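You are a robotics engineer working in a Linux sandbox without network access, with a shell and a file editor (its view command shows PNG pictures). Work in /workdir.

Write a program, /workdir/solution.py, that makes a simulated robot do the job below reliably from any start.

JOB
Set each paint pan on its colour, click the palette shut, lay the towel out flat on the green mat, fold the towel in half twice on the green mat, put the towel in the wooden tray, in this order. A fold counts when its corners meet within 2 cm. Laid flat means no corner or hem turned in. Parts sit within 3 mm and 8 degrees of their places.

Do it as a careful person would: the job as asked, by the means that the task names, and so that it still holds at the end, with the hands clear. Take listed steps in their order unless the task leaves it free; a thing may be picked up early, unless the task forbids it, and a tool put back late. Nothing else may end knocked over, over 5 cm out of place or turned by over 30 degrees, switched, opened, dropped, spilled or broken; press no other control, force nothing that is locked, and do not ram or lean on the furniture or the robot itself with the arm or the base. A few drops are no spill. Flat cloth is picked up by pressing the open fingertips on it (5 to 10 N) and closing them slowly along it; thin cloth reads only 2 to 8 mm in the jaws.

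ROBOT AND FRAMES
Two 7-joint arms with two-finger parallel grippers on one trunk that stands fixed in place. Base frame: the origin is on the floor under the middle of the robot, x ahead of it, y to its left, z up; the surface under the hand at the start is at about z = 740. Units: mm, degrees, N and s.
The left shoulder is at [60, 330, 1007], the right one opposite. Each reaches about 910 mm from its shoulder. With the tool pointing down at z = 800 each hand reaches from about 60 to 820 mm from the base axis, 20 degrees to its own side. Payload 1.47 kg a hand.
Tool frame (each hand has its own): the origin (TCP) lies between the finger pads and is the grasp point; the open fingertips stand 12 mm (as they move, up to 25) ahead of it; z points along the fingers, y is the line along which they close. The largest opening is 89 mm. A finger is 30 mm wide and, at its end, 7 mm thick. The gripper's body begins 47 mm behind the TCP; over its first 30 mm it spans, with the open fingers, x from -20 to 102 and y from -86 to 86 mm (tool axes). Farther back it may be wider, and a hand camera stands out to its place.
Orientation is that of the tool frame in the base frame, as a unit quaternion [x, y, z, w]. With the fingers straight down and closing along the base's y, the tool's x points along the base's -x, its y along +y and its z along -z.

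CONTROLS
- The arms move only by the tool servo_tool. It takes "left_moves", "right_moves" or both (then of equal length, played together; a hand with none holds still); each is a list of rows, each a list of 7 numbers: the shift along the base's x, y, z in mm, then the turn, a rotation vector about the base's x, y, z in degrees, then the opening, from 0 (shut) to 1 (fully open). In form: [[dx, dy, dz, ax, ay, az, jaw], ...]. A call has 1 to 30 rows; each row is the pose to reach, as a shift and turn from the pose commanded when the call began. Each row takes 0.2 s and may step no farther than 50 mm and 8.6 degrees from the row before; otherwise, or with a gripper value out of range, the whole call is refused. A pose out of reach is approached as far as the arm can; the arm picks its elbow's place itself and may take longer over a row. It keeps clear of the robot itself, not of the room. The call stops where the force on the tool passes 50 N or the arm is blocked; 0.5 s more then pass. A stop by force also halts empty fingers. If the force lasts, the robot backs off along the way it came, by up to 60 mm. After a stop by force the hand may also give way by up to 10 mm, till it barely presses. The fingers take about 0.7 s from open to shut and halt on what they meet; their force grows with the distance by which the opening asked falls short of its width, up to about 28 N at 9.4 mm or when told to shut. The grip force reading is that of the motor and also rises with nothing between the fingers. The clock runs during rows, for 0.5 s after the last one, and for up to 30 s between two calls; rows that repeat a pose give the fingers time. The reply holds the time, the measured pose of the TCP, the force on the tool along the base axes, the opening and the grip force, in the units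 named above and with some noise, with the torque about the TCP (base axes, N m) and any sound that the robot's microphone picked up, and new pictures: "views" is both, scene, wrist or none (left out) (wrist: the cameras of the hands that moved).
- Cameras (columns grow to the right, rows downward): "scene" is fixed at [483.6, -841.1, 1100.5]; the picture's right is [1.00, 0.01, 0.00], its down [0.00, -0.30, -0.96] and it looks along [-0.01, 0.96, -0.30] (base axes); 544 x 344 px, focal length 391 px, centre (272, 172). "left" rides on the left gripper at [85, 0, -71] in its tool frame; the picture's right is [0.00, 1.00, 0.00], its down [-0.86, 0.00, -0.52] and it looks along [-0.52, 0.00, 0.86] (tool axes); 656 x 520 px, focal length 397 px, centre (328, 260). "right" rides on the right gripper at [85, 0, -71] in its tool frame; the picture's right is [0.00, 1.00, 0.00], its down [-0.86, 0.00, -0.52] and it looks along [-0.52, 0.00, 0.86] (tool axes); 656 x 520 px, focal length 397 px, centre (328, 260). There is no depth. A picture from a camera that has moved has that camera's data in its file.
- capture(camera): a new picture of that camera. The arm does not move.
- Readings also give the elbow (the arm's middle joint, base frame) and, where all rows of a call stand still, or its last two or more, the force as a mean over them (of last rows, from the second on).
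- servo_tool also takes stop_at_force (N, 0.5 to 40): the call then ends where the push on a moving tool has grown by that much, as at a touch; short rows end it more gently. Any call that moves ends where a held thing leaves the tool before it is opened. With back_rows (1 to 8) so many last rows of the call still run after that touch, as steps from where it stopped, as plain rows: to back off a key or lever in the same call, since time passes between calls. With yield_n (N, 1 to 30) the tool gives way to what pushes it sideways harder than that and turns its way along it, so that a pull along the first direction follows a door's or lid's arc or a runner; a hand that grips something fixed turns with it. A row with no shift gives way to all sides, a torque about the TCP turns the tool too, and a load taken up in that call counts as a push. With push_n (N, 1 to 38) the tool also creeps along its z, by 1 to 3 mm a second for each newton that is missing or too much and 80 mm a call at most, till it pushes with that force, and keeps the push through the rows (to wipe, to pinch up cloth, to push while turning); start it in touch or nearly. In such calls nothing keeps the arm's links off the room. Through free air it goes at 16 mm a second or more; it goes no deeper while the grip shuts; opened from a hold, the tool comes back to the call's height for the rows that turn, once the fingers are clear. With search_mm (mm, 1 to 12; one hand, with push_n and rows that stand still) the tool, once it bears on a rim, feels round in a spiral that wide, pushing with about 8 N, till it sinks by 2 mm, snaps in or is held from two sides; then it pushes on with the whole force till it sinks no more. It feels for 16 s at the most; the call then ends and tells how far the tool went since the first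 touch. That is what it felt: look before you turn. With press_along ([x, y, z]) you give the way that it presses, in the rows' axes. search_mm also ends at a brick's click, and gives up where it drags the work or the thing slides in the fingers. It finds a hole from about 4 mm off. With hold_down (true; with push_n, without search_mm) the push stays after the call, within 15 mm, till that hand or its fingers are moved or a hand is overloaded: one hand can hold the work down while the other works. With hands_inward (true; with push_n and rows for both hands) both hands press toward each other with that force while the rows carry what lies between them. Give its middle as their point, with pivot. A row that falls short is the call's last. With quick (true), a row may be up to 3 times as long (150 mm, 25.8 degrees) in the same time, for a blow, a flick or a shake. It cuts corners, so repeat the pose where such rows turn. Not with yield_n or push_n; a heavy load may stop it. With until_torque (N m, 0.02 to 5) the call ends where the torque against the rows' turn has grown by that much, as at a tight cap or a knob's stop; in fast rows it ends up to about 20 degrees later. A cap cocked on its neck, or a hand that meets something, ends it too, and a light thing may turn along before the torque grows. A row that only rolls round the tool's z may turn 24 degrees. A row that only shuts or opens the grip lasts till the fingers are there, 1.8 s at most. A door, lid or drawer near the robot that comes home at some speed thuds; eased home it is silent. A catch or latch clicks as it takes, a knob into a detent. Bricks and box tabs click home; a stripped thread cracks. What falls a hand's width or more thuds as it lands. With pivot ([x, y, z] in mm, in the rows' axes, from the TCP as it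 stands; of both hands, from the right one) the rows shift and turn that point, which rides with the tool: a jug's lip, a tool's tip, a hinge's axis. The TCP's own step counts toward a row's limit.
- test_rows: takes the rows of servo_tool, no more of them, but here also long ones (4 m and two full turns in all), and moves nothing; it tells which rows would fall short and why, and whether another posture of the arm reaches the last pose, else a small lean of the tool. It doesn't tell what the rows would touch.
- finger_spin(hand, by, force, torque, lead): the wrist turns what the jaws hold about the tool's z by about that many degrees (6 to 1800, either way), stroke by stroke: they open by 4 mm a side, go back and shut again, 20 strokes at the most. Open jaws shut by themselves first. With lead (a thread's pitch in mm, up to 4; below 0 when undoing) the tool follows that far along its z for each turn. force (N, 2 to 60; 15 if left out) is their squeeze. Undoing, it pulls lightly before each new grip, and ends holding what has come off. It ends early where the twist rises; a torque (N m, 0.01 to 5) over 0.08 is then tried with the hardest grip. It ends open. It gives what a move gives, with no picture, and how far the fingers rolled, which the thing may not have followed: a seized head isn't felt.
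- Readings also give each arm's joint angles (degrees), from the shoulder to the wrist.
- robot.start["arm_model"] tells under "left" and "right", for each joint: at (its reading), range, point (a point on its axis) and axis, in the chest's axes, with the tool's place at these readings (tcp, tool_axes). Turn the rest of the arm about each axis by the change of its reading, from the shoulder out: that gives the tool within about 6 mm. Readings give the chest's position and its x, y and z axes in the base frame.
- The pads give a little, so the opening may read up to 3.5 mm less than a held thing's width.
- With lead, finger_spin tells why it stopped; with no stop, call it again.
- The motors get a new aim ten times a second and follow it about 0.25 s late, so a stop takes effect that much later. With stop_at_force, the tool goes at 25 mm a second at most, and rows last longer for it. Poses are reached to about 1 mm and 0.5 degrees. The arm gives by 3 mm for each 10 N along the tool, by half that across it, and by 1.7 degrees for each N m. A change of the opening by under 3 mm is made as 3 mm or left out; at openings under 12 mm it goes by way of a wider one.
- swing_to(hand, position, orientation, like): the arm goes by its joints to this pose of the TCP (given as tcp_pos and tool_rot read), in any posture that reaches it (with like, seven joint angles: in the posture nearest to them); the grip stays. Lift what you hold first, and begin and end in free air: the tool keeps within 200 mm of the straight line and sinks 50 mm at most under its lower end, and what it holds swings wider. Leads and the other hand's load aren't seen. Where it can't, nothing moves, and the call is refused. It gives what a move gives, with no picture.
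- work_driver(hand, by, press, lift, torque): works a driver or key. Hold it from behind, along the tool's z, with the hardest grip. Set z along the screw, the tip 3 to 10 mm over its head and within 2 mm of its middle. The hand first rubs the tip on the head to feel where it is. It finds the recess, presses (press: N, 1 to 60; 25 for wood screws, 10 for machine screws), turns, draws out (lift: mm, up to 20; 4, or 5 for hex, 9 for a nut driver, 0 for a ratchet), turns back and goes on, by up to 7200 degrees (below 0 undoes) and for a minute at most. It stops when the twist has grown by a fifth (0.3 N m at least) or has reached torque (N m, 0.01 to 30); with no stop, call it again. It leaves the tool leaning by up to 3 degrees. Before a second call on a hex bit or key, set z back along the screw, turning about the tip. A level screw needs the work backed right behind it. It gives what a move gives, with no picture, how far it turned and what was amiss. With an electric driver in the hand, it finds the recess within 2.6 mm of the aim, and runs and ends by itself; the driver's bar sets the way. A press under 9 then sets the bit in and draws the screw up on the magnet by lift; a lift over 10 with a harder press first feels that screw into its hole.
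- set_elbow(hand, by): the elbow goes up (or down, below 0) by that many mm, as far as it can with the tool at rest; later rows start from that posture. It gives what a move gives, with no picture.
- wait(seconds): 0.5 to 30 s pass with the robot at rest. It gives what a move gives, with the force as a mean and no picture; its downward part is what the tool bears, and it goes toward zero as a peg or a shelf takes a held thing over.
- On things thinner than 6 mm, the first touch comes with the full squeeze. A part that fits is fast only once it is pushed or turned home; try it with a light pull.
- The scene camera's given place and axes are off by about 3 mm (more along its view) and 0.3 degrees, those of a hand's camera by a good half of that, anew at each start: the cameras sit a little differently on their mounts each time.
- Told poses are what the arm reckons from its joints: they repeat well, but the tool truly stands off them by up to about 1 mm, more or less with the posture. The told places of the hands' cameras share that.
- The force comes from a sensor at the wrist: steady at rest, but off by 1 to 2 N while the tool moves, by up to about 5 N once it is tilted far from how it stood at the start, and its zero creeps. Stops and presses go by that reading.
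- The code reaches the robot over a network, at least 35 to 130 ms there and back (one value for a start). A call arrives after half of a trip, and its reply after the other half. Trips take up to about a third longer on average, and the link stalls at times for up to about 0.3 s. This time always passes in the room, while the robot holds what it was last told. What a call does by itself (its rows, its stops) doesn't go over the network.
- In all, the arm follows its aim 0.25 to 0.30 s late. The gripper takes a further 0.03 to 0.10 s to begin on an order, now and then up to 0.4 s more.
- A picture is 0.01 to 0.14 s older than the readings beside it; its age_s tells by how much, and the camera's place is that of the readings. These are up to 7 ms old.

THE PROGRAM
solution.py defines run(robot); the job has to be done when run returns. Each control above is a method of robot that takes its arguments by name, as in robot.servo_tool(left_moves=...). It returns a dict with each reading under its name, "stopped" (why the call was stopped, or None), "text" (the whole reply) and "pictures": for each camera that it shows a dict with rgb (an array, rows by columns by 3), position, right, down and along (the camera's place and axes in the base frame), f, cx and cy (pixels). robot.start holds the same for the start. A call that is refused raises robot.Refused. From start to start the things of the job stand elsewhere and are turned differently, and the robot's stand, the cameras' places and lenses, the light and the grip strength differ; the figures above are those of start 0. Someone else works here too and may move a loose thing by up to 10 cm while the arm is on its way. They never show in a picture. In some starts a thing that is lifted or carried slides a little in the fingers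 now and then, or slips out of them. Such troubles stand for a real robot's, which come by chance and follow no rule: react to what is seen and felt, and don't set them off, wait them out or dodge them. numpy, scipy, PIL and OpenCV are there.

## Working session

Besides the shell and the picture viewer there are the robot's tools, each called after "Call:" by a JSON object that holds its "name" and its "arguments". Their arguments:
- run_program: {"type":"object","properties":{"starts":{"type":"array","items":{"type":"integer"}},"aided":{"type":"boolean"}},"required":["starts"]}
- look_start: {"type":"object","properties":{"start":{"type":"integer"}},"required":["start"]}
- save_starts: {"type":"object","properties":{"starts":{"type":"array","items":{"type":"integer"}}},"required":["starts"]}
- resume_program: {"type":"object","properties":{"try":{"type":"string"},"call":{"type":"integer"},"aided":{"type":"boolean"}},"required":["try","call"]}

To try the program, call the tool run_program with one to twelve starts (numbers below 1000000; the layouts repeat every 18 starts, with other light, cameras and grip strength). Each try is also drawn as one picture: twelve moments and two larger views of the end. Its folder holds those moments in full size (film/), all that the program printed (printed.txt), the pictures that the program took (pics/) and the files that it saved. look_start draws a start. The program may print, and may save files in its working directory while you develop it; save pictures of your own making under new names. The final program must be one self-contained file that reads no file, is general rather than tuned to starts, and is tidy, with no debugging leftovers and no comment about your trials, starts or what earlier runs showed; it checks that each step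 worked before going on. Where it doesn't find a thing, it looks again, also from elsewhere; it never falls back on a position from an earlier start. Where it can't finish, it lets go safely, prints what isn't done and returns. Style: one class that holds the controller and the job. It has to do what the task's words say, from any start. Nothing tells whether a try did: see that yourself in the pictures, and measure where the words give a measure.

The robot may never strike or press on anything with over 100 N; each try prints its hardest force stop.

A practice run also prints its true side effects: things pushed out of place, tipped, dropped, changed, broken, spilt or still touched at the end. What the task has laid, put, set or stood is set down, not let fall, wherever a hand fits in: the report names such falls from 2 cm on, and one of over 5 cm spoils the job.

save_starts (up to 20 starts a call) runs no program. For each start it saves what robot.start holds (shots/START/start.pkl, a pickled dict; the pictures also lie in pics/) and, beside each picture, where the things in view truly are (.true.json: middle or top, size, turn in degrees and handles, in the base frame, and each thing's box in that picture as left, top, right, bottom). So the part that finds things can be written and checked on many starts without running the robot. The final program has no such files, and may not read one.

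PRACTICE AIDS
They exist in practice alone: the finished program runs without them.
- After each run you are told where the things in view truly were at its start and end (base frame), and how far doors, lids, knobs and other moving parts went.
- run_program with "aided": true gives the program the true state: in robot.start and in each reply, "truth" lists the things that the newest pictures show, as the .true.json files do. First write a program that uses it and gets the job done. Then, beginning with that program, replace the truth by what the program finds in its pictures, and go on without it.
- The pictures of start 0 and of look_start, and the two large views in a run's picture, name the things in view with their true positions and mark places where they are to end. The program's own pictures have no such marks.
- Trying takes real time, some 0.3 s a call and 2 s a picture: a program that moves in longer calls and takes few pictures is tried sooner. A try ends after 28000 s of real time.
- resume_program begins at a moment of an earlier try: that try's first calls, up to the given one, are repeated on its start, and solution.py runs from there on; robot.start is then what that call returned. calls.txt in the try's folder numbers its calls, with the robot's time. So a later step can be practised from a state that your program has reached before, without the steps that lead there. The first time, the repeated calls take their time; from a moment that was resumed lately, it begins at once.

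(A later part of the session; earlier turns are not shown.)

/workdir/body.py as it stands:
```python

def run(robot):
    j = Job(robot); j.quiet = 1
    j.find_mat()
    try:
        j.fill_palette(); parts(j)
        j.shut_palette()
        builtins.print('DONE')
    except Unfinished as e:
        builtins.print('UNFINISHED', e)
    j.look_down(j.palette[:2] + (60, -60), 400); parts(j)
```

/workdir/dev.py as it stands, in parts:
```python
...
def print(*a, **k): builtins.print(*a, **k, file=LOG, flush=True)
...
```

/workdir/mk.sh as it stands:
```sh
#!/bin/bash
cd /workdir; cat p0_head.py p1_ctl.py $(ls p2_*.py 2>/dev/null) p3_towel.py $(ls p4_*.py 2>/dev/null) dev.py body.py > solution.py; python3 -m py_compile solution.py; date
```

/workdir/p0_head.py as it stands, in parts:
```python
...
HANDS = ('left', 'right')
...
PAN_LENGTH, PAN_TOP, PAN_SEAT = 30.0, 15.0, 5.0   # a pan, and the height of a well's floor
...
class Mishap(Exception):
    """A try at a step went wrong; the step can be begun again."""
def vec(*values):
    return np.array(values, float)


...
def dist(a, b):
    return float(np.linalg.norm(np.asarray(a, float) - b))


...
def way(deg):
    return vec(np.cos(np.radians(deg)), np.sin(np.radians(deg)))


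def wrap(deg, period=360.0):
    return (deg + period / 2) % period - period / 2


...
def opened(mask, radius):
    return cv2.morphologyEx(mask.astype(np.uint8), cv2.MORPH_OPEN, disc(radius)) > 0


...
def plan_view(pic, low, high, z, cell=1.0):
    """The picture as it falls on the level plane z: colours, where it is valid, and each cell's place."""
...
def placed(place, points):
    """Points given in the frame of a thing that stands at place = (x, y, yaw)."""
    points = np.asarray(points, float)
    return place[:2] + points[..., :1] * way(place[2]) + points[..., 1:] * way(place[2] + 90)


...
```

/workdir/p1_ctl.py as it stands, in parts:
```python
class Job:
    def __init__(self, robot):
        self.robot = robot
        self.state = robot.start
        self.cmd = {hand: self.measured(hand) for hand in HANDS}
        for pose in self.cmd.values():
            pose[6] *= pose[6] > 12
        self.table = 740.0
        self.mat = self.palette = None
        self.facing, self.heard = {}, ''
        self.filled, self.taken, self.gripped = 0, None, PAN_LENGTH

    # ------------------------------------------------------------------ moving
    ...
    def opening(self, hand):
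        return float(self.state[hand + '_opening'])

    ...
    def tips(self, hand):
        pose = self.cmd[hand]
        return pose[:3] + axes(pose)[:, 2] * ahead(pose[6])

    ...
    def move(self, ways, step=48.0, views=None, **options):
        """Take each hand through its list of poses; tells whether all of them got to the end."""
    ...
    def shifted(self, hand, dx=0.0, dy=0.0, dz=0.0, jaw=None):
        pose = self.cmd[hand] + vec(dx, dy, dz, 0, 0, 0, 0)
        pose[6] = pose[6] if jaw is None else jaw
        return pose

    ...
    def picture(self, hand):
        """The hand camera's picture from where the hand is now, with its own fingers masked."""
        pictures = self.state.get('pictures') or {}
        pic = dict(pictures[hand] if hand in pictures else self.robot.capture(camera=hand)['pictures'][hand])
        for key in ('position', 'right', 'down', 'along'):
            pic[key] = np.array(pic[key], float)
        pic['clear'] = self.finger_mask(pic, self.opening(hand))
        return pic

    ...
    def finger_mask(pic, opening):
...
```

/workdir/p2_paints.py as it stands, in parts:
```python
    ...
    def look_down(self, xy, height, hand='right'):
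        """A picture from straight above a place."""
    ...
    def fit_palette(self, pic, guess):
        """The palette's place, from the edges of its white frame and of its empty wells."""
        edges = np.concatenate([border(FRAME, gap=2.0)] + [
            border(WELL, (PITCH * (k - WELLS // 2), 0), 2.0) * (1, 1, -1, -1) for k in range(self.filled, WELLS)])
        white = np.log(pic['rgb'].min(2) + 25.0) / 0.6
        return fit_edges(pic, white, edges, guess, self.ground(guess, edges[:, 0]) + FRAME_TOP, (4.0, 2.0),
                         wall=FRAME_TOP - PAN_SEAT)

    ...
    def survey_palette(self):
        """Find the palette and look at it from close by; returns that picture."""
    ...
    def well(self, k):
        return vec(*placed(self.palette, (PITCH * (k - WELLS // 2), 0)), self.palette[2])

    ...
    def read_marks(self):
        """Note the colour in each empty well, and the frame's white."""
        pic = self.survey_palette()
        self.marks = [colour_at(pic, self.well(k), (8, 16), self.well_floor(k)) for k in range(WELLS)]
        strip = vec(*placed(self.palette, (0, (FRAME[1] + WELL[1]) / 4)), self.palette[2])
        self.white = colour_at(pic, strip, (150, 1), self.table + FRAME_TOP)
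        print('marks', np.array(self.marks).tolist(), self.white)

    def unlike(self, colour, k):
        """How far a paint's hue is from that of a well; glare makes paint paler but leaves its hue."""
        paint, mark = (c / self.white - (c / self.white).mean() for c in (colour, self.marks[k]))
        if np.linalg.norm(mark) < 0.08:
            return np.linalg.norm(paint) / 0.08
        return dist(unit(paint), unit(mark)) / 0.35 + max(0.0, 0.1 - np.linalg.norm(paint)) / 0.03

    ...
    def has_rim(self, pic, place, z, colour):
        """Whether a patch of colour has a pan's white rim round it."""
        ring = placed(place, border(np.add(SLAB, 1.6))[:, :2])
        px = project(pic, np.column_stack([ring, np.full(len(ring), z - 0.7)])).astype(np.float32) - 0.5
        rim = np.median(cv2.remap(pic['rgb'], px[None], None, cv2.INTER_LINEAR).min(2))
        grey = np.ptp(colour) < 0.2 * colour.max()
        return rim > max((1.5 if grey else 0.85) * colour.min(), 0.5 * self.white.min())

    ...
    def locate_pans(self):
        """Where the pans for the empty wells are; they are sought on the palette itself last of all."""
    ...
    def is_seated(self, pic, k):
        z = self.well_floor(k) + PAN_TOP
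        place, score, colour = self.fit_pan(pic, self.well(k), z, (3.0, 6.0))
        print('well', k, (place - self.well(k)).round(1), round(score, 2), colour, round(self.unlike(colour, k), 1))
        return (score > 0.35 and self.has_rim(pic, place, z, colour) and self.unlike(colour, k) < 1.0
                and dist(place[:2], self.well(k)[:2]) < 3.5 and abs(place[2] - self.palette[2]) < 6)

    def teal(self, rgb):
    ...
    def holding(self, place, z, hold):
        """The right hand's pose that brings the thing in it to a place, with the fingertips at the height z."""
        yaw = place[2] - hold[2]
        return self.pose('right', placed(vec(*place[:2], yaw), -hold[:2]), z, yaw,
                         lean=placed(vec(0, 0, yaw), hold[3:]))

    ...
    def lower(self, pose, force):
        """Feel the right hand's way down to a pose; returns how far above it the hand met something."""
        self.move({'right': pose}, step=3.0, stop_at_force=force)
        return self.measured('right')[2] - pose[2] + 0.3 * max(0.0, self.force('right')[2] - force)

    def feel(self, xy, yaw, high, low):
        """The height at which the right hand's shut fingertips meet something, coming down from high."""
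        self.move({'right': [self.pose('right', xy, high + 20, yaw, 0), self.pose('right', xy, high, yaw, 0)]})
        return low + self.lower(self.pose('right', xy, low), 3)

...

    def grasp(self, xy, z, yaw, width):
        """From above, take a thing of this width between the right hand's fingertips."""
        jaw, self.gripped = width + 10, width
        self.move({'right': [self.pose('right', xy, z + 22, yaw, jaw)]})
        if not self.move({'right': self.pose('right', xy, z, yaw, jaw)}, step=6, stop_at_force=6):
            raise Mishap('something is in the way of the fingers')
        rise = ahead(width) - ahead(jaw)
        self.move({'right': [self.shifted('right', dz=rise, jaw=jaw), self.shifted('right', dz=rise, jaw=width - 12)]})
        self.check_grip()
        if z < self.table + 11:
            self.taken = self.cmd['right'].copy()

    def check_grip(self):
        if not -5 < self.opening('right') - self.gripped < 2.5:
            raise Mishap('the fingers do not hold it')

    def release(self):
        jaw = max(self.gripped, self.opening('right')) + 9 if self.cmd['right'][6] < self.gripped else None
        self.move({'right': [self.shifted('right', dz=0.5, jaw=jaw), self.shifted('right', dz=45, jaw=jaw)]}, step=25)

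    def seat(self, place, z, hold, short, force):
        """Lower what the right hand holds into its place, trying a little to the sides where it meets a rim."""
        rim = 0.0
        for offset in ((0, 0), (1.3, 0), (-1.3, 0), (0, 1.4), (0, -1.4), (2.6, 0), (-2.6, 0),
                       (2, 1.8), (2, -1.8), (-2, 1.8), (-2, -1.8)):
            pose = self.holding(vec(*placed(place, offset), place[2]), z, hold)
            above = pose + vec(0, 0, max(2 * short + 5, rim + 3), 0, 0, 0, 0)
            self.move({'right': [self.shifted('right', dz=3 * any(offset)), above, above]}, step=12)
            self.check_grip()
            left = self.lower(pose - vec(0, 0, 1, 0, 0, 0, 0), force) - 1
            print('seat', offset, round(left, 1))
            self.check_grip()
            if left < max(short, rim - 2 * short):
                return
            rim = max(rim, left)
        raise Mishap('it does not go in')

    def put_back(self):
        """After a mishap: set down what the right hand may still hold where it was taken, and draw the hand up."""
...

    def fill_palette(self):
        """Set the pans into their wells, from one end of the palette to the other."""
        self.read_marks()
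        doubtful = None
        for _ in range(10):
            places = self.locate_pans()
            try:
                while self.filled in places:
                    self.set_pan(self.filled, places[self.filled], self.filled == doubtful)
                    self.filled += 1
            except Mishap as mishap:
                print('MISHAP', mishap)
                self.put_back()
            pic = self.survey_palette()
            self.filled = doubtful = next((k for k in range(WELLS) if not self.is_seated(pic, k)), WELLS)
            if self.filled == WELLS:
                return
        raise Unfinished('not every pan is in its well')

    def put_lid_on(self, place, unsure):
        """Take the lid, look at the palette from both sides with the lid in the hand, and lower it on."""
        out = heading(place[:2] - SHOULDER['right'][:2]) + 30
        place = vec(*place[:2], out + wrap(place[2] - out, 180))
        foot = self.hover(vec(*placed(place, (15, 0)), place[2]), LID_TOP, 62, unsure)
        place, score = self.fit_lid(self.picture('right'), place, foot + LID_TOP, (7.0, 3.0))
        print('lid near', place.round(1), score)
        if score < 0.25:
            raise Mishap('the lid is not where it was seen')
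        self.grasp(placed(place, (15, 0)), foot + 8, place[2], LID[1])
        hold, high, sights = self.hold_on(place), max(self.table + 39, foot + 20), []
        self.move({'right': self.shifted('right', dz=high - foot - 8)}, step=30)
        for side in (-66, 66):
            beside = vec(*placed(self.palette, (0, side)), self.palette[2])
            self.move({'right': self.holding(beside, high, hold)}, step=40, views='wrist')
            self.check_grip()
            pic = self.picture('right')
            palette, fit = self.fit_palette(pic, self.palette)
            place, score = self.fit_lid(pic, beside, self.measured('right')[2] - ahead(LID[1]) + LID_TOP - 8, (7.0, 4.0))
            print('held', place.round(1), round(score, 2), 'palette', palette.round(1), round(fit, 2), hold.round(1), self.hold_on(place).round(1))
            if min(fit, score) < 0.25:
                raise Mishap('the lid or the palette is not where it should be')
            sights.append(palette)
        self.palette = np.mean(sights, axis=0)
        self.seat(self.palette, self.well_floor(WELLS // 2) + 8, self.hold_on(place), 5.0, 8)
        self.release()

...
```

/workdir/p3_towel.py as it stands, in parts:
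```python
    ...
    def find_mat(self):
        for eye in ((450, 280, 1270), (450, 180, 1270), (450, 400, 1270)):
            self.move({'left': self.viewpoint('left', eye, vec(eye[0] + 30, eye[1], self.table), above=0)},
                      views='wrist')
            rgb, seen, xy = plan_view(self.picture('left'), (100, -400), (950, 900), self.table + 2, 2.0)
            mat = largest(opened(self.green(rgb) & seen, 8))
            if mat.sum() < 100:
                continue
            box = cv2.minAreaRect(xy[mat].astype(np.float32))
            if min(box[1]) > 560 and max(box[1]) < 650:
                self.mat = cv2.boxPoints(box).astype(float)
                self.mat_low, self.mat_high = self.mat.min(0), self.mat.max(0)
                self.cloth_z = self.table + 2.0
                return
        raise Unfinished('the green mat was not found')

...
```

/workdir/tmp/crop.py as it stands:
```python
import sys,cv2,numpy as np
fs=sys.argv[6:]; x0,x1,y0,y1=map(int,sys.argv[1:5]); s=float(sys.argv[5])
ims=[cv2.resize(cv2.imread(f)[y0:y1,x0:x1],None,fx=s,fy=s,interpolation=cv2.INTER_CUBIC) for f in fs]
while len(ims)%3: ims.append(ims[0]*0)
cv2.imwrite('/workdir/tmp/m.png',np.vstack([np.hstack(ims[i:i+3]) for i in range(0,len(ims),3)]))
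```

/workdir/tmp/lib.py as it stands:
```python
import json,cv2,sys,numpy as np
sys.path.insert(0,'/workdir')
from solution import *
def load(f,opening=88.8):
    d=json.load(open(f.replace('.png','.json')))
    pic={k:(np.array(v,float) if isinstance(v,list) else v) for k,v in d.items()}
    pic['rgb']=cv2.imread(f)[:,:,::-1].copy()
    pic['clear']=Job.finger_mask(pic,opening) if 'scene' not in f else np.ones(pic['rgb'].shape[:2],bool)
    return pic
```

```bash
cd /workdir; for s in 1 2 7 8 9 10; do echo == $s; grep -E "^(seat|MISH)" runs/050_start$s/log.txt | cut -c1-60 | tr '\n' ';' | sed 's/seat //g' | cut -c1-900; echo; done; grep -h "heard" runs/050*/log.txt | sed 's/.*heard/heard/' | sort | uniq -c; grep -v -E "^\[[0-9. -]+\] [0-9]+$" runs/050_start8/log.txt | cut -c1-150 | sed -n 8,52p
```

```text
== 1
(0, 0) 0.3;(0, 0) -0.1;(0, 0) -0.6;(0, 0) 0.2;(0, 0) 0.1;(0, 0) -0.4;(0, 0) 0.3;(0, 0) 1.9;

== 2
(0, 0) -0.7;(0, 0) -0.8;(0, 0) 0.2;(0, 0) -0.3;(0, 0) 4.7;(1.3, 0) 2.7;(-1.3, 0) 5.7;(0, 1.4) 0.0;(0, 0) -0.8;(0, 0) 5.1;(1.3, 0) 4.8;(-1.3, 0) 0.0;(0, 0) 0.0;

== 7
(0, 0) 0.2;(0, 0) -0.9;(0, 0) 4.9;(1.3, 0) 4.8;(-1.3, 0) 6.2;(0, 1.4) 6.3;(0, -1.4) 0.1;(0, 0) 6.3;(1.3, 0) 6.2;(-1.3, 0) 6.3;(0, 1.4) 6.2;(0, -1.4) 6.4;(2.6, 0) 0.4;(0, 0) -0.4;(0, 0) 5.7;(1.3, 0) 5.8;(-1.3, 0) 5.9;(0, 1.4) 4.7;(0, -1.4) 5.9;(2.6, 0) 6.0;(-2.6, 0) 5.8;(2, 1.8) 4.8;(2, -1.8) 5.8;(-2, 1.8) 5.9;(-2, -1.8) 5.9;MISHAP it does not go in;(0, 0) -0.5;(0, 0) 0.1;(0, 0) -0.1;

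== 8
MISHAP the fingers do not hold it;MISHAP the pan is not where it was seen;

== 9
(0, 0) 5.2;(1.3, 0) 0.0;(0, 0) 5.5;(1.3, 0) 5.5;(-1.3, 0) 5.7;(0, 1.4) 5.9;(0, -1.4) 5.9;(2.6, 0) -0.3;(0, 0) 5.2;(1.3, 0) 4.9;(-1.3, 0) 5.2;(0, 1.4) 5.5;(0, -1.4) 5.1;(2.6, 0) -0.6;(0, 0) 6.0;(1.3, 0) -0.1;(0, 0) 5.1;(1.3, 0) -0.8;(0, 0) 5.7;(1.3, 0) 4.6;(-1.3, 0) 5.6;(0, 1.4) 5.4;(0, -1.4) 5.6;(2.6, 0) 4.5;(-2.6, 0) 5.6;(2, 1.8) -0.4;(0, 0) 5.7;(1.3, 0) 5.8;(-1.3, 0) 5.9;(0, 1.4) 5.8;(0, -1.4) 5.8;(2.6, 0) 5.1;(-2.6, 0) 6.0;(2, 1.8) -0.3;(0, 0) -1.2;MISHAP something is in the way of the fingers;(0, 0) 0.2;

== 10
(0, 0) 4.5;(1.3, 0) 5.0;(-1.3, 0) -1.2;(0, 0) 4.7;(1.3, 0) 5.5;(-1.3, 0) 4.0;(0, 1.4) 5.0;(0, -1.4) 4.9;(2.6, 0) 5.7;(-2.6, 0) -0.6;(0, 0) -0.5;(0, 0) 4.0;(1.3, 0) 5.2;(-1.3, 0) -1.0;(0, 0) -0.6;(0, 0) 5.0;(1.3, 0) 5.6;(-1.3, 0) -0.3;(0, 0) -0.3;(0, 0) 3.1;(1.3, 0) 4.0;(-1.3, 0) -1.3;MISHAP the lid or the palette is not where it should be;(0, 0) 0.6;

      5 heard: snap
marks [[76.0, 72.0, 73.0], [106.0, 165.0, 107.0], [92.0, 128.0, 204.0], [153.0, 108.0, 187.0], [232.0, 98.0, 91.0], [255.0, 166.0, 88.0], [255.0, 240.
[6 servo t=15.7 +1.9 real 3] r 525 -258.5 1035.3 -0.1 31 0.1 89 F[0.1,0.0,0.6] g0 q[27,-22,-16,25]
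[7 servo t=17.4 +1.7 real 2] r 524.8 -258.5 1035.3 -0.1 31.1 0.1 89 F[0.0,0.1,0.4] g0 q[27,-22,-15,25]
[8 servo t=20.9 +3.5 real 5] r 636 -305.1 823.1 106.8 0.2 0 39.7 F[0.2,0.2,0.4] g0 q[20,31,-20,-113]
near 0 [ 634.2 -304.9  107. ] 0.59 [47. 44. 45.]
[9 servo t=21.9 +1.0 real 1] r 634.2 -305.6 793.4 106.7 0.2 0 39.7 F[0.3,0.2,0.1] g0 q[19,34,-19,-113]
[10 servo t=23.4 +1.5 real 2] r 633.7 -304.9 771.5 106.7 0 0 39.7 F[0.1,-0.2,0.1] g0 q[18,36,-18,-114]
[11 servo t=24.6 +1.2 real 2] r 633.7 -305.2 772.8 106.7 0.2 0 30.1 F[0.1,-0.1,0.7] g24 q[18,36,-18,-114]
[12 servo t=26.7 +2.1 real 4] r 463.5 -326.4 800 90 -0.1 0.1 17.6 F[0.3,0.1,-0.4] g0 q[28,5,-27,-93] stopped in row 6 (right hand): the held thing lef
MISHAP the fingers do not hold it
[13 servo t=28.2 +1.5 real 1] r 463 -326.5 844.7 90 -0.1 0.1 38.4 F[0.0,0.2,-0.3] g0 q[28,-1,-27,-88]
[14 servo t=29.2 +1.0 real 1] r 463.1 -326.7 905.2 90 0 0.2 38.4 F[0.2,0.1,-0.3] g0 q[27,-9,-26,-85]
[15 servo t=32.2 +3.0 real 4] r 413 -258.5 864.9 -0 30.9 0.2 89 F[0.2,-0.2,0.6] g0 q[-2,-24,15,26]
palette [ 465.8 -258.4   90.2] 0.79
well 0 [ 4.1 -2.  -2.3] 0.3 [248. 244. 239.] 0.3
[16 servo t=34.2 +2.0 real 3] r 524.9 -258 1035.2 0.1 30.9 0.3 89 F[0.2,0.0,0.3] g0 q[7,-21,2,15]
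[17 servo t=36.6 +2.4 real 3] r 415 -388.5 1034.9 0.1 31 0.3 89 F[0.1,-0.1,0.5] g0 q[3,-48,-14,-3]
[18 servo t=38.9 +2.3 real 3] r 635 -388.3 1035.8 0.1 30.9 0.3 89 F[0.3,-0.1,1.1] g0 q[14,-1,-20,-11]
[19 servo t=41.3 +2.4 real 3] r 585.1 -149.2 1035.6 0 31 0.1 89 F[0.2,0.2,0.7] g0 q[22,-4,-1,34]
[20 servo t=43.7 +2.4 real 3] r 375.4 -198.7 1034.3 0.1 31.3 0.3 89 F[0.1,0.1,0.7] g0 q[27,-50,2,38]
[21 servo t=45.8 +2.1 real 3] r 429.2 -258.6 894.8 0.1 30.9 0.3 89 F[0.2,-0.2,0.5] g0 q[11,-26,-3,37]
[22 servo t=47.1 +1.3 real 2] r 414.7 -258.3 865.9 0.1 31.1 0.3 89 F[0.5,0.4,0.5] g0 q[1,-23,4,43]
palette [ 465.7 -258.5   90.2] 0.79
well 0 [ 4.1 -1.4 -5.9] 0.24 [248. 240. 235.] 0.5
[23 servo t=49.0 +1.9 real 3] r 525.4 -258.1 1035.1 0.1 30.9 0.3 89 F[0.6,0.2,0.7] g0 q[24,-22,-13,23]
[24 servo t=51.2 +2.2 real 3] r 414.8 -388.9 1034.2 0.2 31.1 0.4 89 F[0.3,-0.2,0.4] g0 q[16,-52,-24,7]
[25 servo t=53.5 +2.3 real 3] r 635.1 -388.1 1035.6 0.1 30.9 0.1 89 F[-0.1,-0.3,0.8] g0 q[35,-1,-42,-10]
[26 swing t=55.2 +1.7 real 2] r 635.1 -388.2 1035.6 0.1 31 0.1 89 F[-0.1,0.1,0.5] g0 q[-1,-1,-4,-11]
[27 servo t=57.9 +2.7 real 3] r 585 -147.8 1035.5 -0 31 0 89 F[0.0,0.0,0.6] g0 q[8,-4,13,33]
[28 servo t=60.3 +2.4 real 3] r 375.4 -198.6 1034.7 0 31.3 0.1 89 F[0.3,-0.1,0.6] g0 q[17,-51,11,29]
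[29 servo t=62.6 +2.3 real 3] r 429.1 -258.2 895.5 0 30.9 0.1 89 F[0.4,0.1,0.5] g0 q[3,-27,7,26]
[30 servo t=63.8 +1.2 real 2] r 413.8 -258.7 865.6 0 31 0 89 F[0.2,-0.1,0.7] g0 q[-2,-24,13,29]
palette [ 465.5 -258.3   90.2] 0.78
well 0 [ 4.1 -1.9 -2.3] 0.35 [244. 236. 231.] 0.5
[31 servo t=65.7 +1.9 real 3] r 525.4 -257.8 1036 0 30.9 0 89 F[0.4,0.0,0.4] g0 q[9,-21,0,16]
[32 servo t=68.1 +2.4 real 3] r 414.9 -388.1 1034.5 0 31 0.1 89 F[0.2,0.1,0.1] g0 q[5,-49,-15,-1]
[33 servo t=70.5 +2.4 real 3] r 635.6 -387.8 1036 -0 30.9 0 89 F[0.4,0.0,0.9] g0 q[16,0,-23,-10]
[34 servo t=72.9 +2.4 real 4] r 585.2 -148.3 1035.6 -0 31 -0.1 89 F[0.4,0.2,0.5] g0 q[25,-4,-3,35]
[35 servo t=75.2 +2.3 real 3] r 374.8 -198.5 1035.1 0 31.3 0.1 89 F[0.3,0.0,0.8] g0 q[29,-50,0,40]
[36 servo t=77.3 +2.1 real 3] r 429.7 -258 895.4 -0 30.9 0.1 89 F[0.2,0.1,0.1] g0 q[12,-26,-5,39]
[37 servo t=78.6 +1.3 real 2] r 413.7 -258.4 865.2 -0 31 0 89 F[0.2,0.1,0.3] g0 q[1,-23,3,46]
palette [ 465.4 -258.4   90.2] 0.79
well 0 [ 4.1 -1.6 -2.3] 0.35 [218. 211. 207.] 0.4
[38 servo t=80.5 +1.9 real 3] r 524.9 -258 1035.5 -0 30.9 0.1 89 F[0.3,0.0,0.3] g0 q[27,-22,-15,25]
[39 servo t=82.7 +2.2 real 3] r 414.9 -388.3 1035.1 0 31.1 0.1 89 F[0.4,0.3,0.5] g0 q[17,-52,-25,9]
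```

```bash
cd /workdir; ls runs/050_start8/pics | grep png | head -16 | tr '\n' ' '; sed -n 1,14p runs/050_start8/calls.txt | cut -c1-150; grep -E "^held" runs/050_start9/log.txt | cut -c1-140;  grep -E "^held" runs/050_start10/log.txt | cut -c1-140; grep -B4 MISHAP runs/050_start9/log.txt | cut -c1-160
```

```text
000_left.png 000_right.png 000_scene.png 002_left.png 005_right.png 007_right.png 008_right.png 011_right.png 016_right.png 020_right.png 021_right.png 022_right.png 024_right.png 025_right.png 026_right.png 028_right.png 1 4.8 s servo_tool
2 5.8 s servo_tool
3 10.7 s servo_tool
4 11.7 s servo_tool
5 13.8 s servo_tool
6 15.7 s servo_tool
7 17.4 s servo_tool
8 20.9 s servo_tool
9 21.9 s servo_tool
10 23.4 s servo_tool
11 24.6 s servo_tool
12 26.7 s servo_tool
13 28.2 s servo_tool
14 29.2 s servo_tool
held [ 465.2 -280.    90.6] 0.63 palette [ 465.6 -210.7   90.1] 0.79 [-0.5 -0.2 -0.   0.   0. ] [ 0.  -0.7  0.3  0.   0. ]
held [ 464.6 -255.3   90.8] 0.54 palette [ 465.3 -211.5   90. ] 0.78 [-6.3 -0.7 -0.   0.   0. ] [-5.3 -0.1  0.9  0.   0. ]
held [ 465.5 -233.6   90. ] 0.59 palette [ 465.9 -211.5   90.2] 0.82 [-5.5 -0.2 -0.2  0.   0. ] [-5.1 -0.2  0.   0.   0. ]
held [ 465.6 -208.    90.8] 0.59 palette [ 466.6 -211.5   90.2] 0.74 [-6.9 -0.6 -0.3  0.   0. ] [-4.2 -0.4  0.1  0.   0. ]
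held [ 466.3 -187.5   90.7] 0.56 palette [ 466.8 -211.    90. ] 0.73 [-6.5  0.3  0.1  0.   0. ] [-5.4 -0.2  0.2  0.   0. ]
held [ 466.2 -164.3   88.1] 0.53 palette [ 467.8 -211.4   89.6] 0.71 [-6.4 -0.3 -0.2  0.   0. ] [-5.   0.1 -1.7  0.   0. ]
held [ 467.1 -143.5   89.8] 0.57 palette [ 467.7 -212.3   89.9] 0.73 [-5.3 -0.7 -0.2  0.   0. ] [-5.2 -0.2 -0.1  0.   0. ]
held [ 465.7 -167.3   90.5] 0.42 palette [ 468.2 -213.6   89.7] 0.51 [-5.6 -0.5  0.1  0.   0. ] [-6.9 -1.5  0.4  0.   0. ]
held [ 531.1 -214.4   90.9] 0.47 palette [ 469.5 -214.    90. ] 0.74 [-14.3  -0.3  -0.1   0.    0. ] [-14.2   0.7   0.9   0.    0. ]
held [ 402.1 -214.8   90.3] 0.58 palette [ 467.7 -213.7   89.9] 0.48 [-14.3  -0.3  -0.1   0.    0. ] [-14.2  -2.2   0.5   0.    0. ]
held [ 462.3 -281.7   89.8] 0.6 palette [ 463.6 -209.1   90.7] 0.49 [ 0.3 -0.4  0.2  0.   0. ] [-0.5 -0.1 -0.1  0.   0. ]
held [ 464.3 -254.1   91. ] 0.6 palette [ 465.  -209.9   90.1] 0.47 [-6.   0.2  0.3  0.   0. ] [-5.4 -0.2  1.2  0.   0. ]
held [ 464.  -235.4   87.5] 0.54 palette [ 465.6 -211.8   89.9] 0.42 [-6.2 -0.2  0.1  0.   0. ] [-8.   0.5 -2.5  0.   0. ]
held [ 465.3 -214.2   89.8] 0.54 palette [ 465.8 -209.3   89.9] 0.45 [-5.6 -0.   0.1  0.   0. ] [-7.5 -0.3  0.1  0.   0. ]
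held [ 466.  -188.    90.1] 0.59 palette [ 465.9 -209.4   89.9] 0.52 [-5.1 -0.7 -0.   0.   0. ] [-6.1 -0.1  0.2  0.   0. ]
held [ 466.4 -164.3   90.4] 0.59 palette [ 466.3 -209.2   90. ] 0.58 [-6.   0.   0.2  0.   0. ] [-6.9 -0.6  1.1  0.   0. ]
held [ 466.4 -141.4   90.7] 0.58 palette [ 466.  -210.9   89.9] 0.5 [-5.8  0.1 -0.2  0.   0. ] [-7.  -0.3  0.4  0.   0. ]
held [ 464.1 -145.    88.8] 0.52 palette [ 465.6 -211.2   89.7] 0.5 [-6.4 -0.6  0.2  0.   0. ] [-6.6  0.3 -1.   0.   0. ]
held [ 532.7 -214.9   89.9] 0.54 palette [ 463.  -214.4   89.9] 0.55 [-15.3   0.7  -0.    0.    0. ] [-17.3  -0.5   0.4   0.    0. ]
held [ 400.2 -214.2   90.2] 0.52 palette [ 468.  -214.3   87.8] 0.18 [-15.3   0.7  -0.    0.    0. ] [-16.8  -0.5   0.7   0.    0. ]
held [ 532.2 -213.4   89.3] 0.6 palette [ 463.9 -208.4   89.8] 0.61 [-14.9   0.1   0.3   0.    0. ] [-15.   -0.6  -0.1   0.    0. ]
held [ 399.3 -214.    89.7] 0.56 palette [ 469.7 -214.1   89.9] 0.55 [-14.9   0.1   0.3   0.    0. ] [-15.9  -0.5   0.    0.    0. ]
[148 servo t=220.9 +0.9 real 2] r 464.2 -145.8 822.4 90 0.2 0 39.2 F[0.0,0.0,-0.1] g0 q[24,8,0,-65]
near 6 [ 468.1 -145.9   89. ] 0.68 [231. 202.  65.]
[149 servo t=221.7 +0.8 real 1] r 467.9 -139.8 793.9 89.2 0.3 0.2 39.2 F[0.3,0.0,-0.2] g0 q[24,12,0,-64]
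[150 servo t=223.4 +1.7 real 2] r 467.9 -140.8 775.2 89.2 0.2 0.2 39.6 F[-0.4,-0.4,1.0] g0 q[24,15,0,-64] stopped in row 4 (right hand): the force on the tool c
MISHAP something is in the way of the fingers
```

```bash
cd /workdir; for s in 9 10; do grep -E "^(well|palette)" runs/050_start$s/log.txt | cut -c1-140 | head -20; done; python3 - <<'E'
import glob,json
for s in (9,10):
    for f in sorted(glob.glob(f'/workdir/runs/050_start{s}/pics/*right.json')):
        d=json.load(open(f))
        if d['position'][2]<980 and abs(d['position'][2]-894)>5: print(s,f[-14:-11],[round(v) for v in d['position']],end='; ')
E
```

```text
palette [ 464.7 -212.    90. ] 0.81
palette [ 464.8 -212.    90.1] 0.85
palette [ 465.4 -211.4   90.1] 0.79
well 0 [ 0.5 -0.5 -0.3] 0.54 [48. 48. 53.] 0.2
well 1 [ 0.2 -1.2  0.3] 0.61 [ 81. 144.  93.] 0.0
well 2 [ 0.1 -1.3 -0.1] 0.56 [ 64. 107. 194.] 0.1
well 3 [ 0.5 -2.1  2.4] 0.54 [130.  92. 183.] 0.0
well 4 [ 0.1 -2.8  0.4] 0.47 [210.  88.  87.] 0.0
well 5 [-0.1 -3.8 -0.1] 0.48 [252. 159.  94.] 0.0
palette [ 466.8 -214.9   89.9] 0.68
well 0 [0.4 1.8 0.3] 0.65 [42. 41. 45.] 0.1
well 1 [0.4 1.8 0. ] 0.64 [ 70. 125.  81.] 0.0
well 2 [ 0.3  1.4 -0.3] 0.62 [ 57.  94. 172.] 0.1
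well 3 [0.8 1.  0.2] 0.65 [114.  80. 161.] 0.1
well 4 [0.7 0.3 0.2] 0.57 [184.  77.  77.] 0.0
well 5 [-0.2  0.8  0.3] 0.58 [223. 141.  85.] 0.0
well 6 [-0.2  0.5  0.3] 0.53 [230. 207. 105.] 0.1
palette [ 461.4 -213.4   90. ] 0.63
palette [ 463.4 -211.6   90.1] 0.59
palette [ 465.2 -213.6   90.2] 0.53
well 0 [-0.5  1.5  0. ] 0.71 [52. 52. 56.] 0.2
well 1 [-0.5  1.4 -1.3] 0.7 [ 88. 156.  98.] 0.0
well 2 [-0.3  1.7  1.8] 0.69 [ 72. 120. 204.] 0.1
well 3 [-0.6  1.8 -0.2] 0.72 [144. 103. 192.] 0.1
well 4 [-0.2  2.8 -0.2] 0.65 [225.  98.  94.] 0.0
well 5 [-0.2  3.1 -0.5] 0.67 [251. 174. 110.] 0.1
well 6 [-0.1  4.  -0.4] 0.66 [253. 241. 139.] 0.1
palette [ 465.2 -213.1   89.8] 0.58
well 0 [-0.4  1.3  0.5] 0.71 [56. 57. 60.] 0.1
well 1 [-0.4  1.3 -1.5] 0.68 [ 94. 166. 105.] 0.0
well 2 [-0.2  1.5  1.8] 0.68 [ 76. 127. 216.] 0.1
well 3 [-0.1  1.7  0.3] 0.69 [151. 108. 201.] 0.1
well 4 [0.3 2.6 0.2] 0.66 [237. 104. 100.] 0.0
well 5 [0.4 3.  0. ] 0.67 [255. 186. 119.] 0.2
well 6 [-0.1  3.3  1. ] 0.66 [255. 255. 151.] 0.4
palette [ 465.6 -212.6   90. ] 0.63
9 007 [450, -212, 971]; 9 018 [465, -196, 871]; 9 032 [465, -166, 872]; 9 055 [465, -144, 873]; 9 079 [465, -119, 872]; 9 093 [465, -98, 871]; 9 106 [467, -75, 871]; 9 133 [468, -54, 871]; 9 155 [452, -213, 971]; 9 173 [464, -76, 872]; 9 184 [453, -214, 970]; 9 193 [532, -116, 874]; 9 194 [401, -116, 874]; 10 007 [446, -214, 971]; 10 018 [462, -197, 872]; 10 034 [463, -164, 872]; 10 061 [464, -143, 871]; 10 072 [465, -123, 871]; 10 088 [466, -98, 872]; 10 099 [466, -73, 872]; 10 115 [466, -51, 872]; 10 121 [450, -211, 971]; 10 139 [464, -54, 872]; 10 149 [450, -212, 971]; 10 158 [532, -113, 874]; 10 160 [400, -113, 874]; 10 167 [450, -214, 971]; 10 177 [532, -114, 874]; 10 178 [399, -113, 874]; 
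```

```bash
cd /workdir; python3 tmp/crop.py 130 530 130 330 1.0 runs/050_start9/pics/155_right.png runs/050_start10/pics/121_right.png runs/050_start10/pics/007_right.png; cp tmp/m.png tmp/m1.png; python3 tmp/crop.py 328 528 190 310 2.0 runs/050_start8/pics/021_right.png runs/050_start8/pics/022_right.png runs/050_start8/pics/024_right.png; python3 - <<'E'
import cv2,numpy as np
a=cv2.imread('/workdir/tmp/m1.png'); b=cv2.imread('/workdir/tmp/m.png')
c=[cv2.resize(cv2.imread(f'/workdir/runs/050_start{s}/pics/{n}_right.png'),(400,317)) for s,n in ((10,'158'),(10,'160'),(8,'020'))]
cv2.imwrite('/workdir/tmp/m.png',np.vstack([a,b,np.hstack(c)]))
E
```

```text
(no output)
```

View /workdir/tmp/m.png

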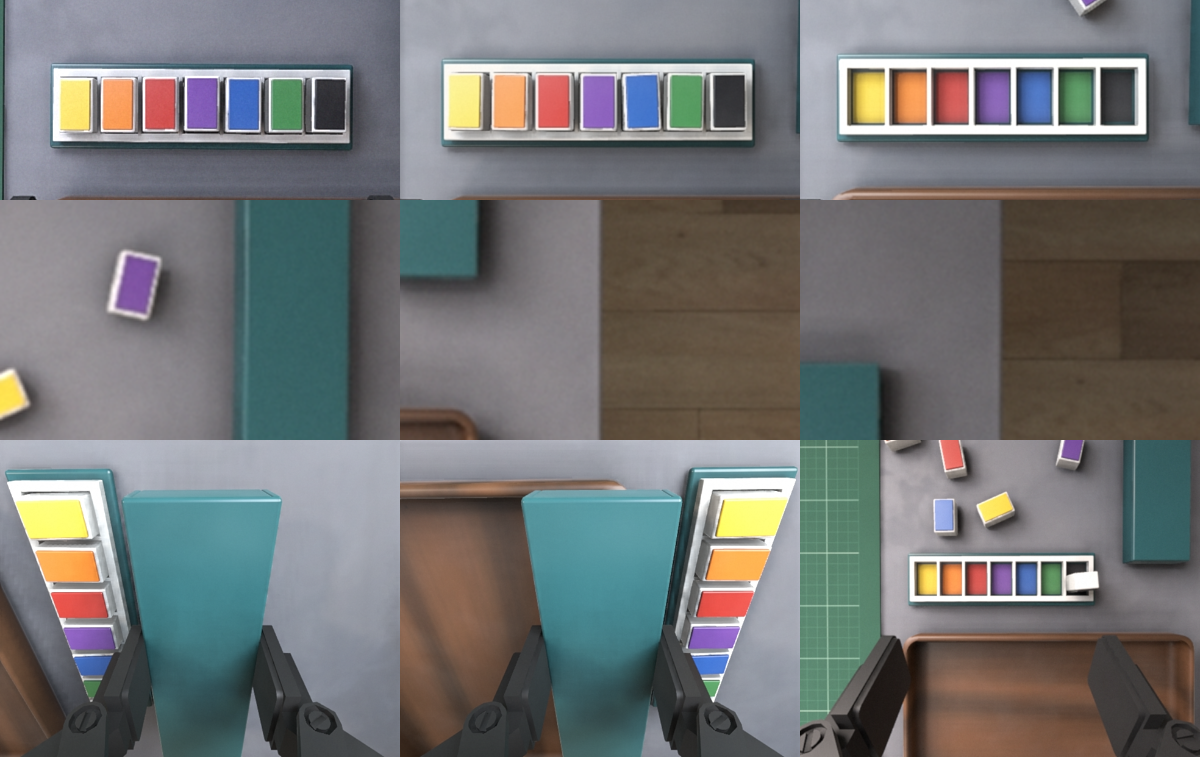

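```bash
cd /workdir; cat > tmp/t7.py <<'E'
import sys; sys.path.insert(0,'tmp')
from lib import *
import glob,re
j=Job.__new__(Job); j.table=740.; j.filled=0
Job.ground=lambda s,p,a: 740.+0*np.asarray(a)
for r in ('049_start2','049_start3','049_start4','049_start5','049_start6','050_start7','050_start8','050_start9','050_start10'):
    txt=open(glob.glob(f'runs/{r}/log.txt')[0] if r[:3]=='050' else f'runs/{r}/printed.txt').read()
    g=vec(*map(float,re.findall(r'^palette \[(.*?)\]',txt,re.M)[1].split()))
    fs=sorted(glob.glob(f'runs/{r}/pics/*right.png'))
    out=[]
    for f in fs[1:7]:
        pic=load(f,30 if load(f)['position'][2]<900 else 88)
        h=pic['position'][2]
        if not(h>1160 or 960<h<980 or h<876): continue
        ds=np.arange(-12,13,1.5)
        R=[j.fit_palette(dict(pic,position=pic['position']+d*pic['along']),g) for d in ds]
        sc=np.array([x[1] for x in R]); i=sc.argmax()
        out.append((round(h),ds[i],round(sc[i],2),round(sc[8],2),R[i][0].round(1).tolist()))
    print(r,*[tuple(float(v) if not isinstance(v,list) else v for v in o) for o in out])
E
python3 tmp/t7.py
```

```text
049_start2 (1170.0, 1.5, 0.76, 0.75, [464.7, -110.2, 89.8]) (971.0, 1.5, 0.88, 0.87, [464.9, -110.6, 90.0]) (872.0, 1.5, 0.82, 0.8, [465.7, -113.0, 89.8])
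049_start3 (1171.0, 3.0, 0.58, 0.57, [464.7, -208.9, 90.0]) (971.0, 1.5, 0.79, 0.74, [464.3, -208.5, 90.1]) (970.0, 1.5, 0.79, 0.76, [464.3, -208.2, 90.1]) (872.0, 1.5, 0.78, 0.73, [465.6, -209.6, 90.2])
049_start4 (1171.0, 3.0, 0.72, 0.7, [473.2, -124.3, 88.7]) (971.0, 3.0, 0.86, 0.71, [472.9, -124.2, 88.7]) (873.0, 3.0, 0.82, 0.78, [469.2, -124.0, 88.9])
049_start5 (1171.0, 3.0, 0.89, 0.87, [462.9, -109.8, 90.1]) (971.0, 3.0, 0.92, 0.8, [464.0, -109.8, 90.0]) (871.0, 3.0, 0.83, 0.76, [463.3, -110.7, 90.1])
049_start6 (1170.0, 1.5, 0.83, 0.82, [519.7, -201.6, 86.0]) (971.0, 0.0, 0.9, 0.9, [518.4, -200.3, 86.1]) (872.0, 1.5, 0.82, 0.81, [519.6, -202.1, 85.9])
050_start7 (1171.0, 1.5, 0.74, 0.74, [460.8, -228.3, 92.1]) (971.0, 0.0, 0.86, 0.86, [460.9, -228.4, 92.0]) (873.0, 0.0, 0.82, 0.82, [460.0, -229.4, 92.1])
050_start8 (1171.0, 1.5, 0.63, 0.63, [466.9, -258.8, 90.0]) (970.0, -1.5, 0.79, 0.75, [464.5, -257.7, 90.4]) (872.0, -1.5, 0.81, 0.79, [464.0, -257.8, 90.2]) (970.0, 0.0, 0.79, 0.79, [465.9, -258.4, 90.2])
050_start9 (1170.0, -1.5, 0.82, 0.81, [464.3, -211.9, 90.0]) (971.0, -1.5, 0.89, 0.86, [465.0, -212.3, 90.0]) (871.0, -3.0, 0.86, 0.79, [465.6, -209.8, 89.9])
050_start10 (1171.0, 7.5, 0.74, 0.63, [463.3, -213.2, 90.0]) (971.0, 4.5, 0.85, 0.59, [463.1, -212.0, 90.1]) (872.0, 4.5, 0.85, 0.49, [463.9, -209.6, 90.2])
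```

```bash
cd /workdir; python3 - <<'E'
s=open('p1_ctl.py').read()
s=s.replace("""        pic['clear'] = self.finger_mask(pic, self.opening(hand))
""","""        pic['position'] += self.sunk[hand] * pic['along']
        pic['clear'] = self.finger_mask(pic, self.opening(hand))
""")
s=s.replace("        self.facing, self.heard = {}, ''\n","        self.facing, self.heard = {}, ''\n        self.sunk = {hand: 0.0 for hand in HANDS}\n")
s=s.replace("self.filled, self.taken, self.gripped = 0, None, PAN_LENGTH","self.filled, self.taken, self.gripped, self.bias = 0, None, PAN_LENGTH, vec(0, 0)")
open('p1_ctl.py','w').write(s)
s=open('p2_paints.py').read()
s=s.replace('''        """Note the colour in each empty well, and the frame's white."""
        pic = self.survey_palette()
''','''        """Note the colour in each empty well and the frame's white; its known size tells how the camera sits."""
        pic = self.survey_palette()
        self.sunk['right'] = max(np.arange(-8.0, 9), key=lambda d: self.fit_palette(
            dict(pic, position=pic['position'] + d * pic['along']), self.palette)[1])
        pic['position'] += self.sunk['right'] * pic['along']
        self.palette = self.fit_palette(pic, self.palette)[0]
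        print('sunk', self.sunk)
''')
s=s.replace("""        return (score > 0.35 and self.has_rim(pic, place, z, colour) and self.unlike(colour, k) < 1.0
                and dist(place[:2], self.well(k)[:2]) < 3.5 and abs(place[2] - self.palette[2]) < 6)
""","""        return (score > 0.33 and self.has_rim(pic, place, z, colour) and self.unlike(colour, k) < 1.2
                and dist(place[:2], self.well(k)[:2]) < 4 and abs(place[2] - self.palette[2]) < 7)

    def find_toppled(self, near, height):
        \"\"\"The white patch of a pan's size that is nearest to a place: its place, turned its long way, and length.\"\"\"
        pic = self.look_down(near[:2], height)
        rgb, seen, xy = plan_view(pic, near[:2] - height / 2, near[:2] + height / 2, self.table + 20, 0.5)
        light = rgb.min(2)
        white = seen & (light > (np.percentile(light[seen], 60) + np.percentile(light[seen], 99.9)) / 2)
        labels, count = ndimage.label(opened(white & (light > 0.8 * rgb.max(2)), 9))
        found = []
        for k in range(count):
            middle, sides, yaw = cv2.minAreaRect(xy[labels == k + 1].astype(np.float32))
            if 15 < max(sides) < 42 and min(sides) < 30:
                found.append((vec(*middle, yaw + 90 * (sides[0] > sides[1])), max(sides)))
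        print('toppled', found)
        return min(found, key=lambda patch: dist(patch[0][:2], near[:2]), default=(None, None))
""")
s=s.replace("""        for offset in ((0, 0), (1.3, 0), (-1.3, 0), (0, 1.4), (0, -1.4), (2.6, 0), (-2.6, 0),
                       (2, 1.8), (2, -1.8), (-2, 1.8), (-2, -1.8)):
            pose = self.holding(vec(*placed(place, offset), place[2]), z, hold)
""","""        for offset in ((0, 0), (1.3, 0), (-1.3, 0), (0, 1.4), (0, -1.4), (2.6, 0), (-2.6, 0),
                       (2, 1.8), (2, -1.8), (-2, 1.8), (-2, -1.8)):
            pose = self.holding(vec(*placed(place, self.bias + offset), place[2]), z, hold)
""")
s=s.replace("""            if left < max(short, rim - 2 * short):
                return
""","""            if left < max(short, rim - 2 * short):
                self.bias = 0.9 * self.bias + 0.6 * vec(*offset)
                return
""")
s=s.replace("""        raise Mishap('it does not go in')
""","""        self.bias = vec(0, 0)
        raise Mishap('it does not go in')
""")
s=s.replace("""        self.palette = np.mean(sights, axis=0)
""","""        self.palette, self.bias = np.mean(sights, axis=0), vec(0, 0)
""")
s=s.replace("""    def check_grip(self):
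        if not -5 < self.opening('right') - self.gripped < 2.5:""","""    def check_grip(self):
        if not -5 < self.opening('right') - self.gripped < 2.5:""")
s=s.replace('''    def grasp(self, xy, z, yaw, width):
        """From above, take a thing of this width between the right hand's fingertips."""
        jaw, self.gripped = width + 10, width
''','''    def grasp(self, xy, z, yaw, width, known=True):
        """From above, take a thing of this width, or of about this width, between the right hand's fingertips."""
        jaw, self.gripped = width + 10, width
''')
s=s.replace("""        self.move({'right': [self.shifted('right', dz=rise, jaw=jaw), self.shifted('right', dz=rise, jaw=width - 12)]})
        self.check_grip()
        if z < self.table + 11:
""","""        self.move({'right': [self.shifted('right', dz=rise, jaw=j) for j in (jaw, width - 12 if known else 1)]})
        self.gripped = width if known else max(self.opening('right'), 16)
        self.check_grip()
        if z < self.table + 11:
""")
s=s.replace('''    def fill_palette(self):
''','''    def turn_upright(self, near):
        """Roll a toppled pan over on the mat, face by face, until it shows its paint."""
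        spot = self.mat_low + (230, 90)
        for _ in range(5):
            place, _ = self.find_toppled(near, 330)
            place, length = (None, None) if place is None else self.find_toppled(place, 200)
            if place is None:
                return
            yaw = 50 + wrap(place[2] - 50, 180)
            top = self.feel(place[:2], yaw, self.table + 55, self.table + 10)
            self.move({'right': self.shifted('right', dz=15)})
            self.grasp(place[:2] + 5 * way(yaw), top - 10, yaw, length + 2, known=False)
            rolled = [self.pose('right', spot, self.table + z, 15, lean=65 * way(15)) for z in (30, 17.5)]
            high = max(self.table + 33, top + 5)
            self.move({'right': [self.shifted('right', dz=high - top + 10), self.pose('right', spot, high, 15), rolled[0]]})
            self.lower(rolled[1], 3)
            self.release()
            near = spot

    def fill_palette(self):
''')
s=s.replace("""        doubtful = None
        for _ in range(10):
            places = self.locate_pans()
            try:
                while""","""        doubtful, lost = None, self.palette
        for _ in range(10):
            places = self.locate_pans()
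            try:
                if self.filled not in places:
                    self.turn_upright(lost)
                while""")
s=s.replace("""                print('MISHAP', mishap)
                self.put_back()
            pic =""","""                print('MISHAP', mishap)
                lost = self.tips('right')
                self.put_back()
            pic =""")
open('p2_paints.py','w').write(s)
s=open('p3_towel.py').read()
s=s.replace("""                self.cloth_z = self.table + 2.0
                return""","""                self.cloth_z = self.table + 2.0
                self.move({'left': self.pose('left', (420, 520), self.table + 330, 0)})
                return""")
open('p3_towel.py','w').write(s)
E
./mk.sh
```

```text
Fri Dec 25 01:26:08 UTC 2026
```

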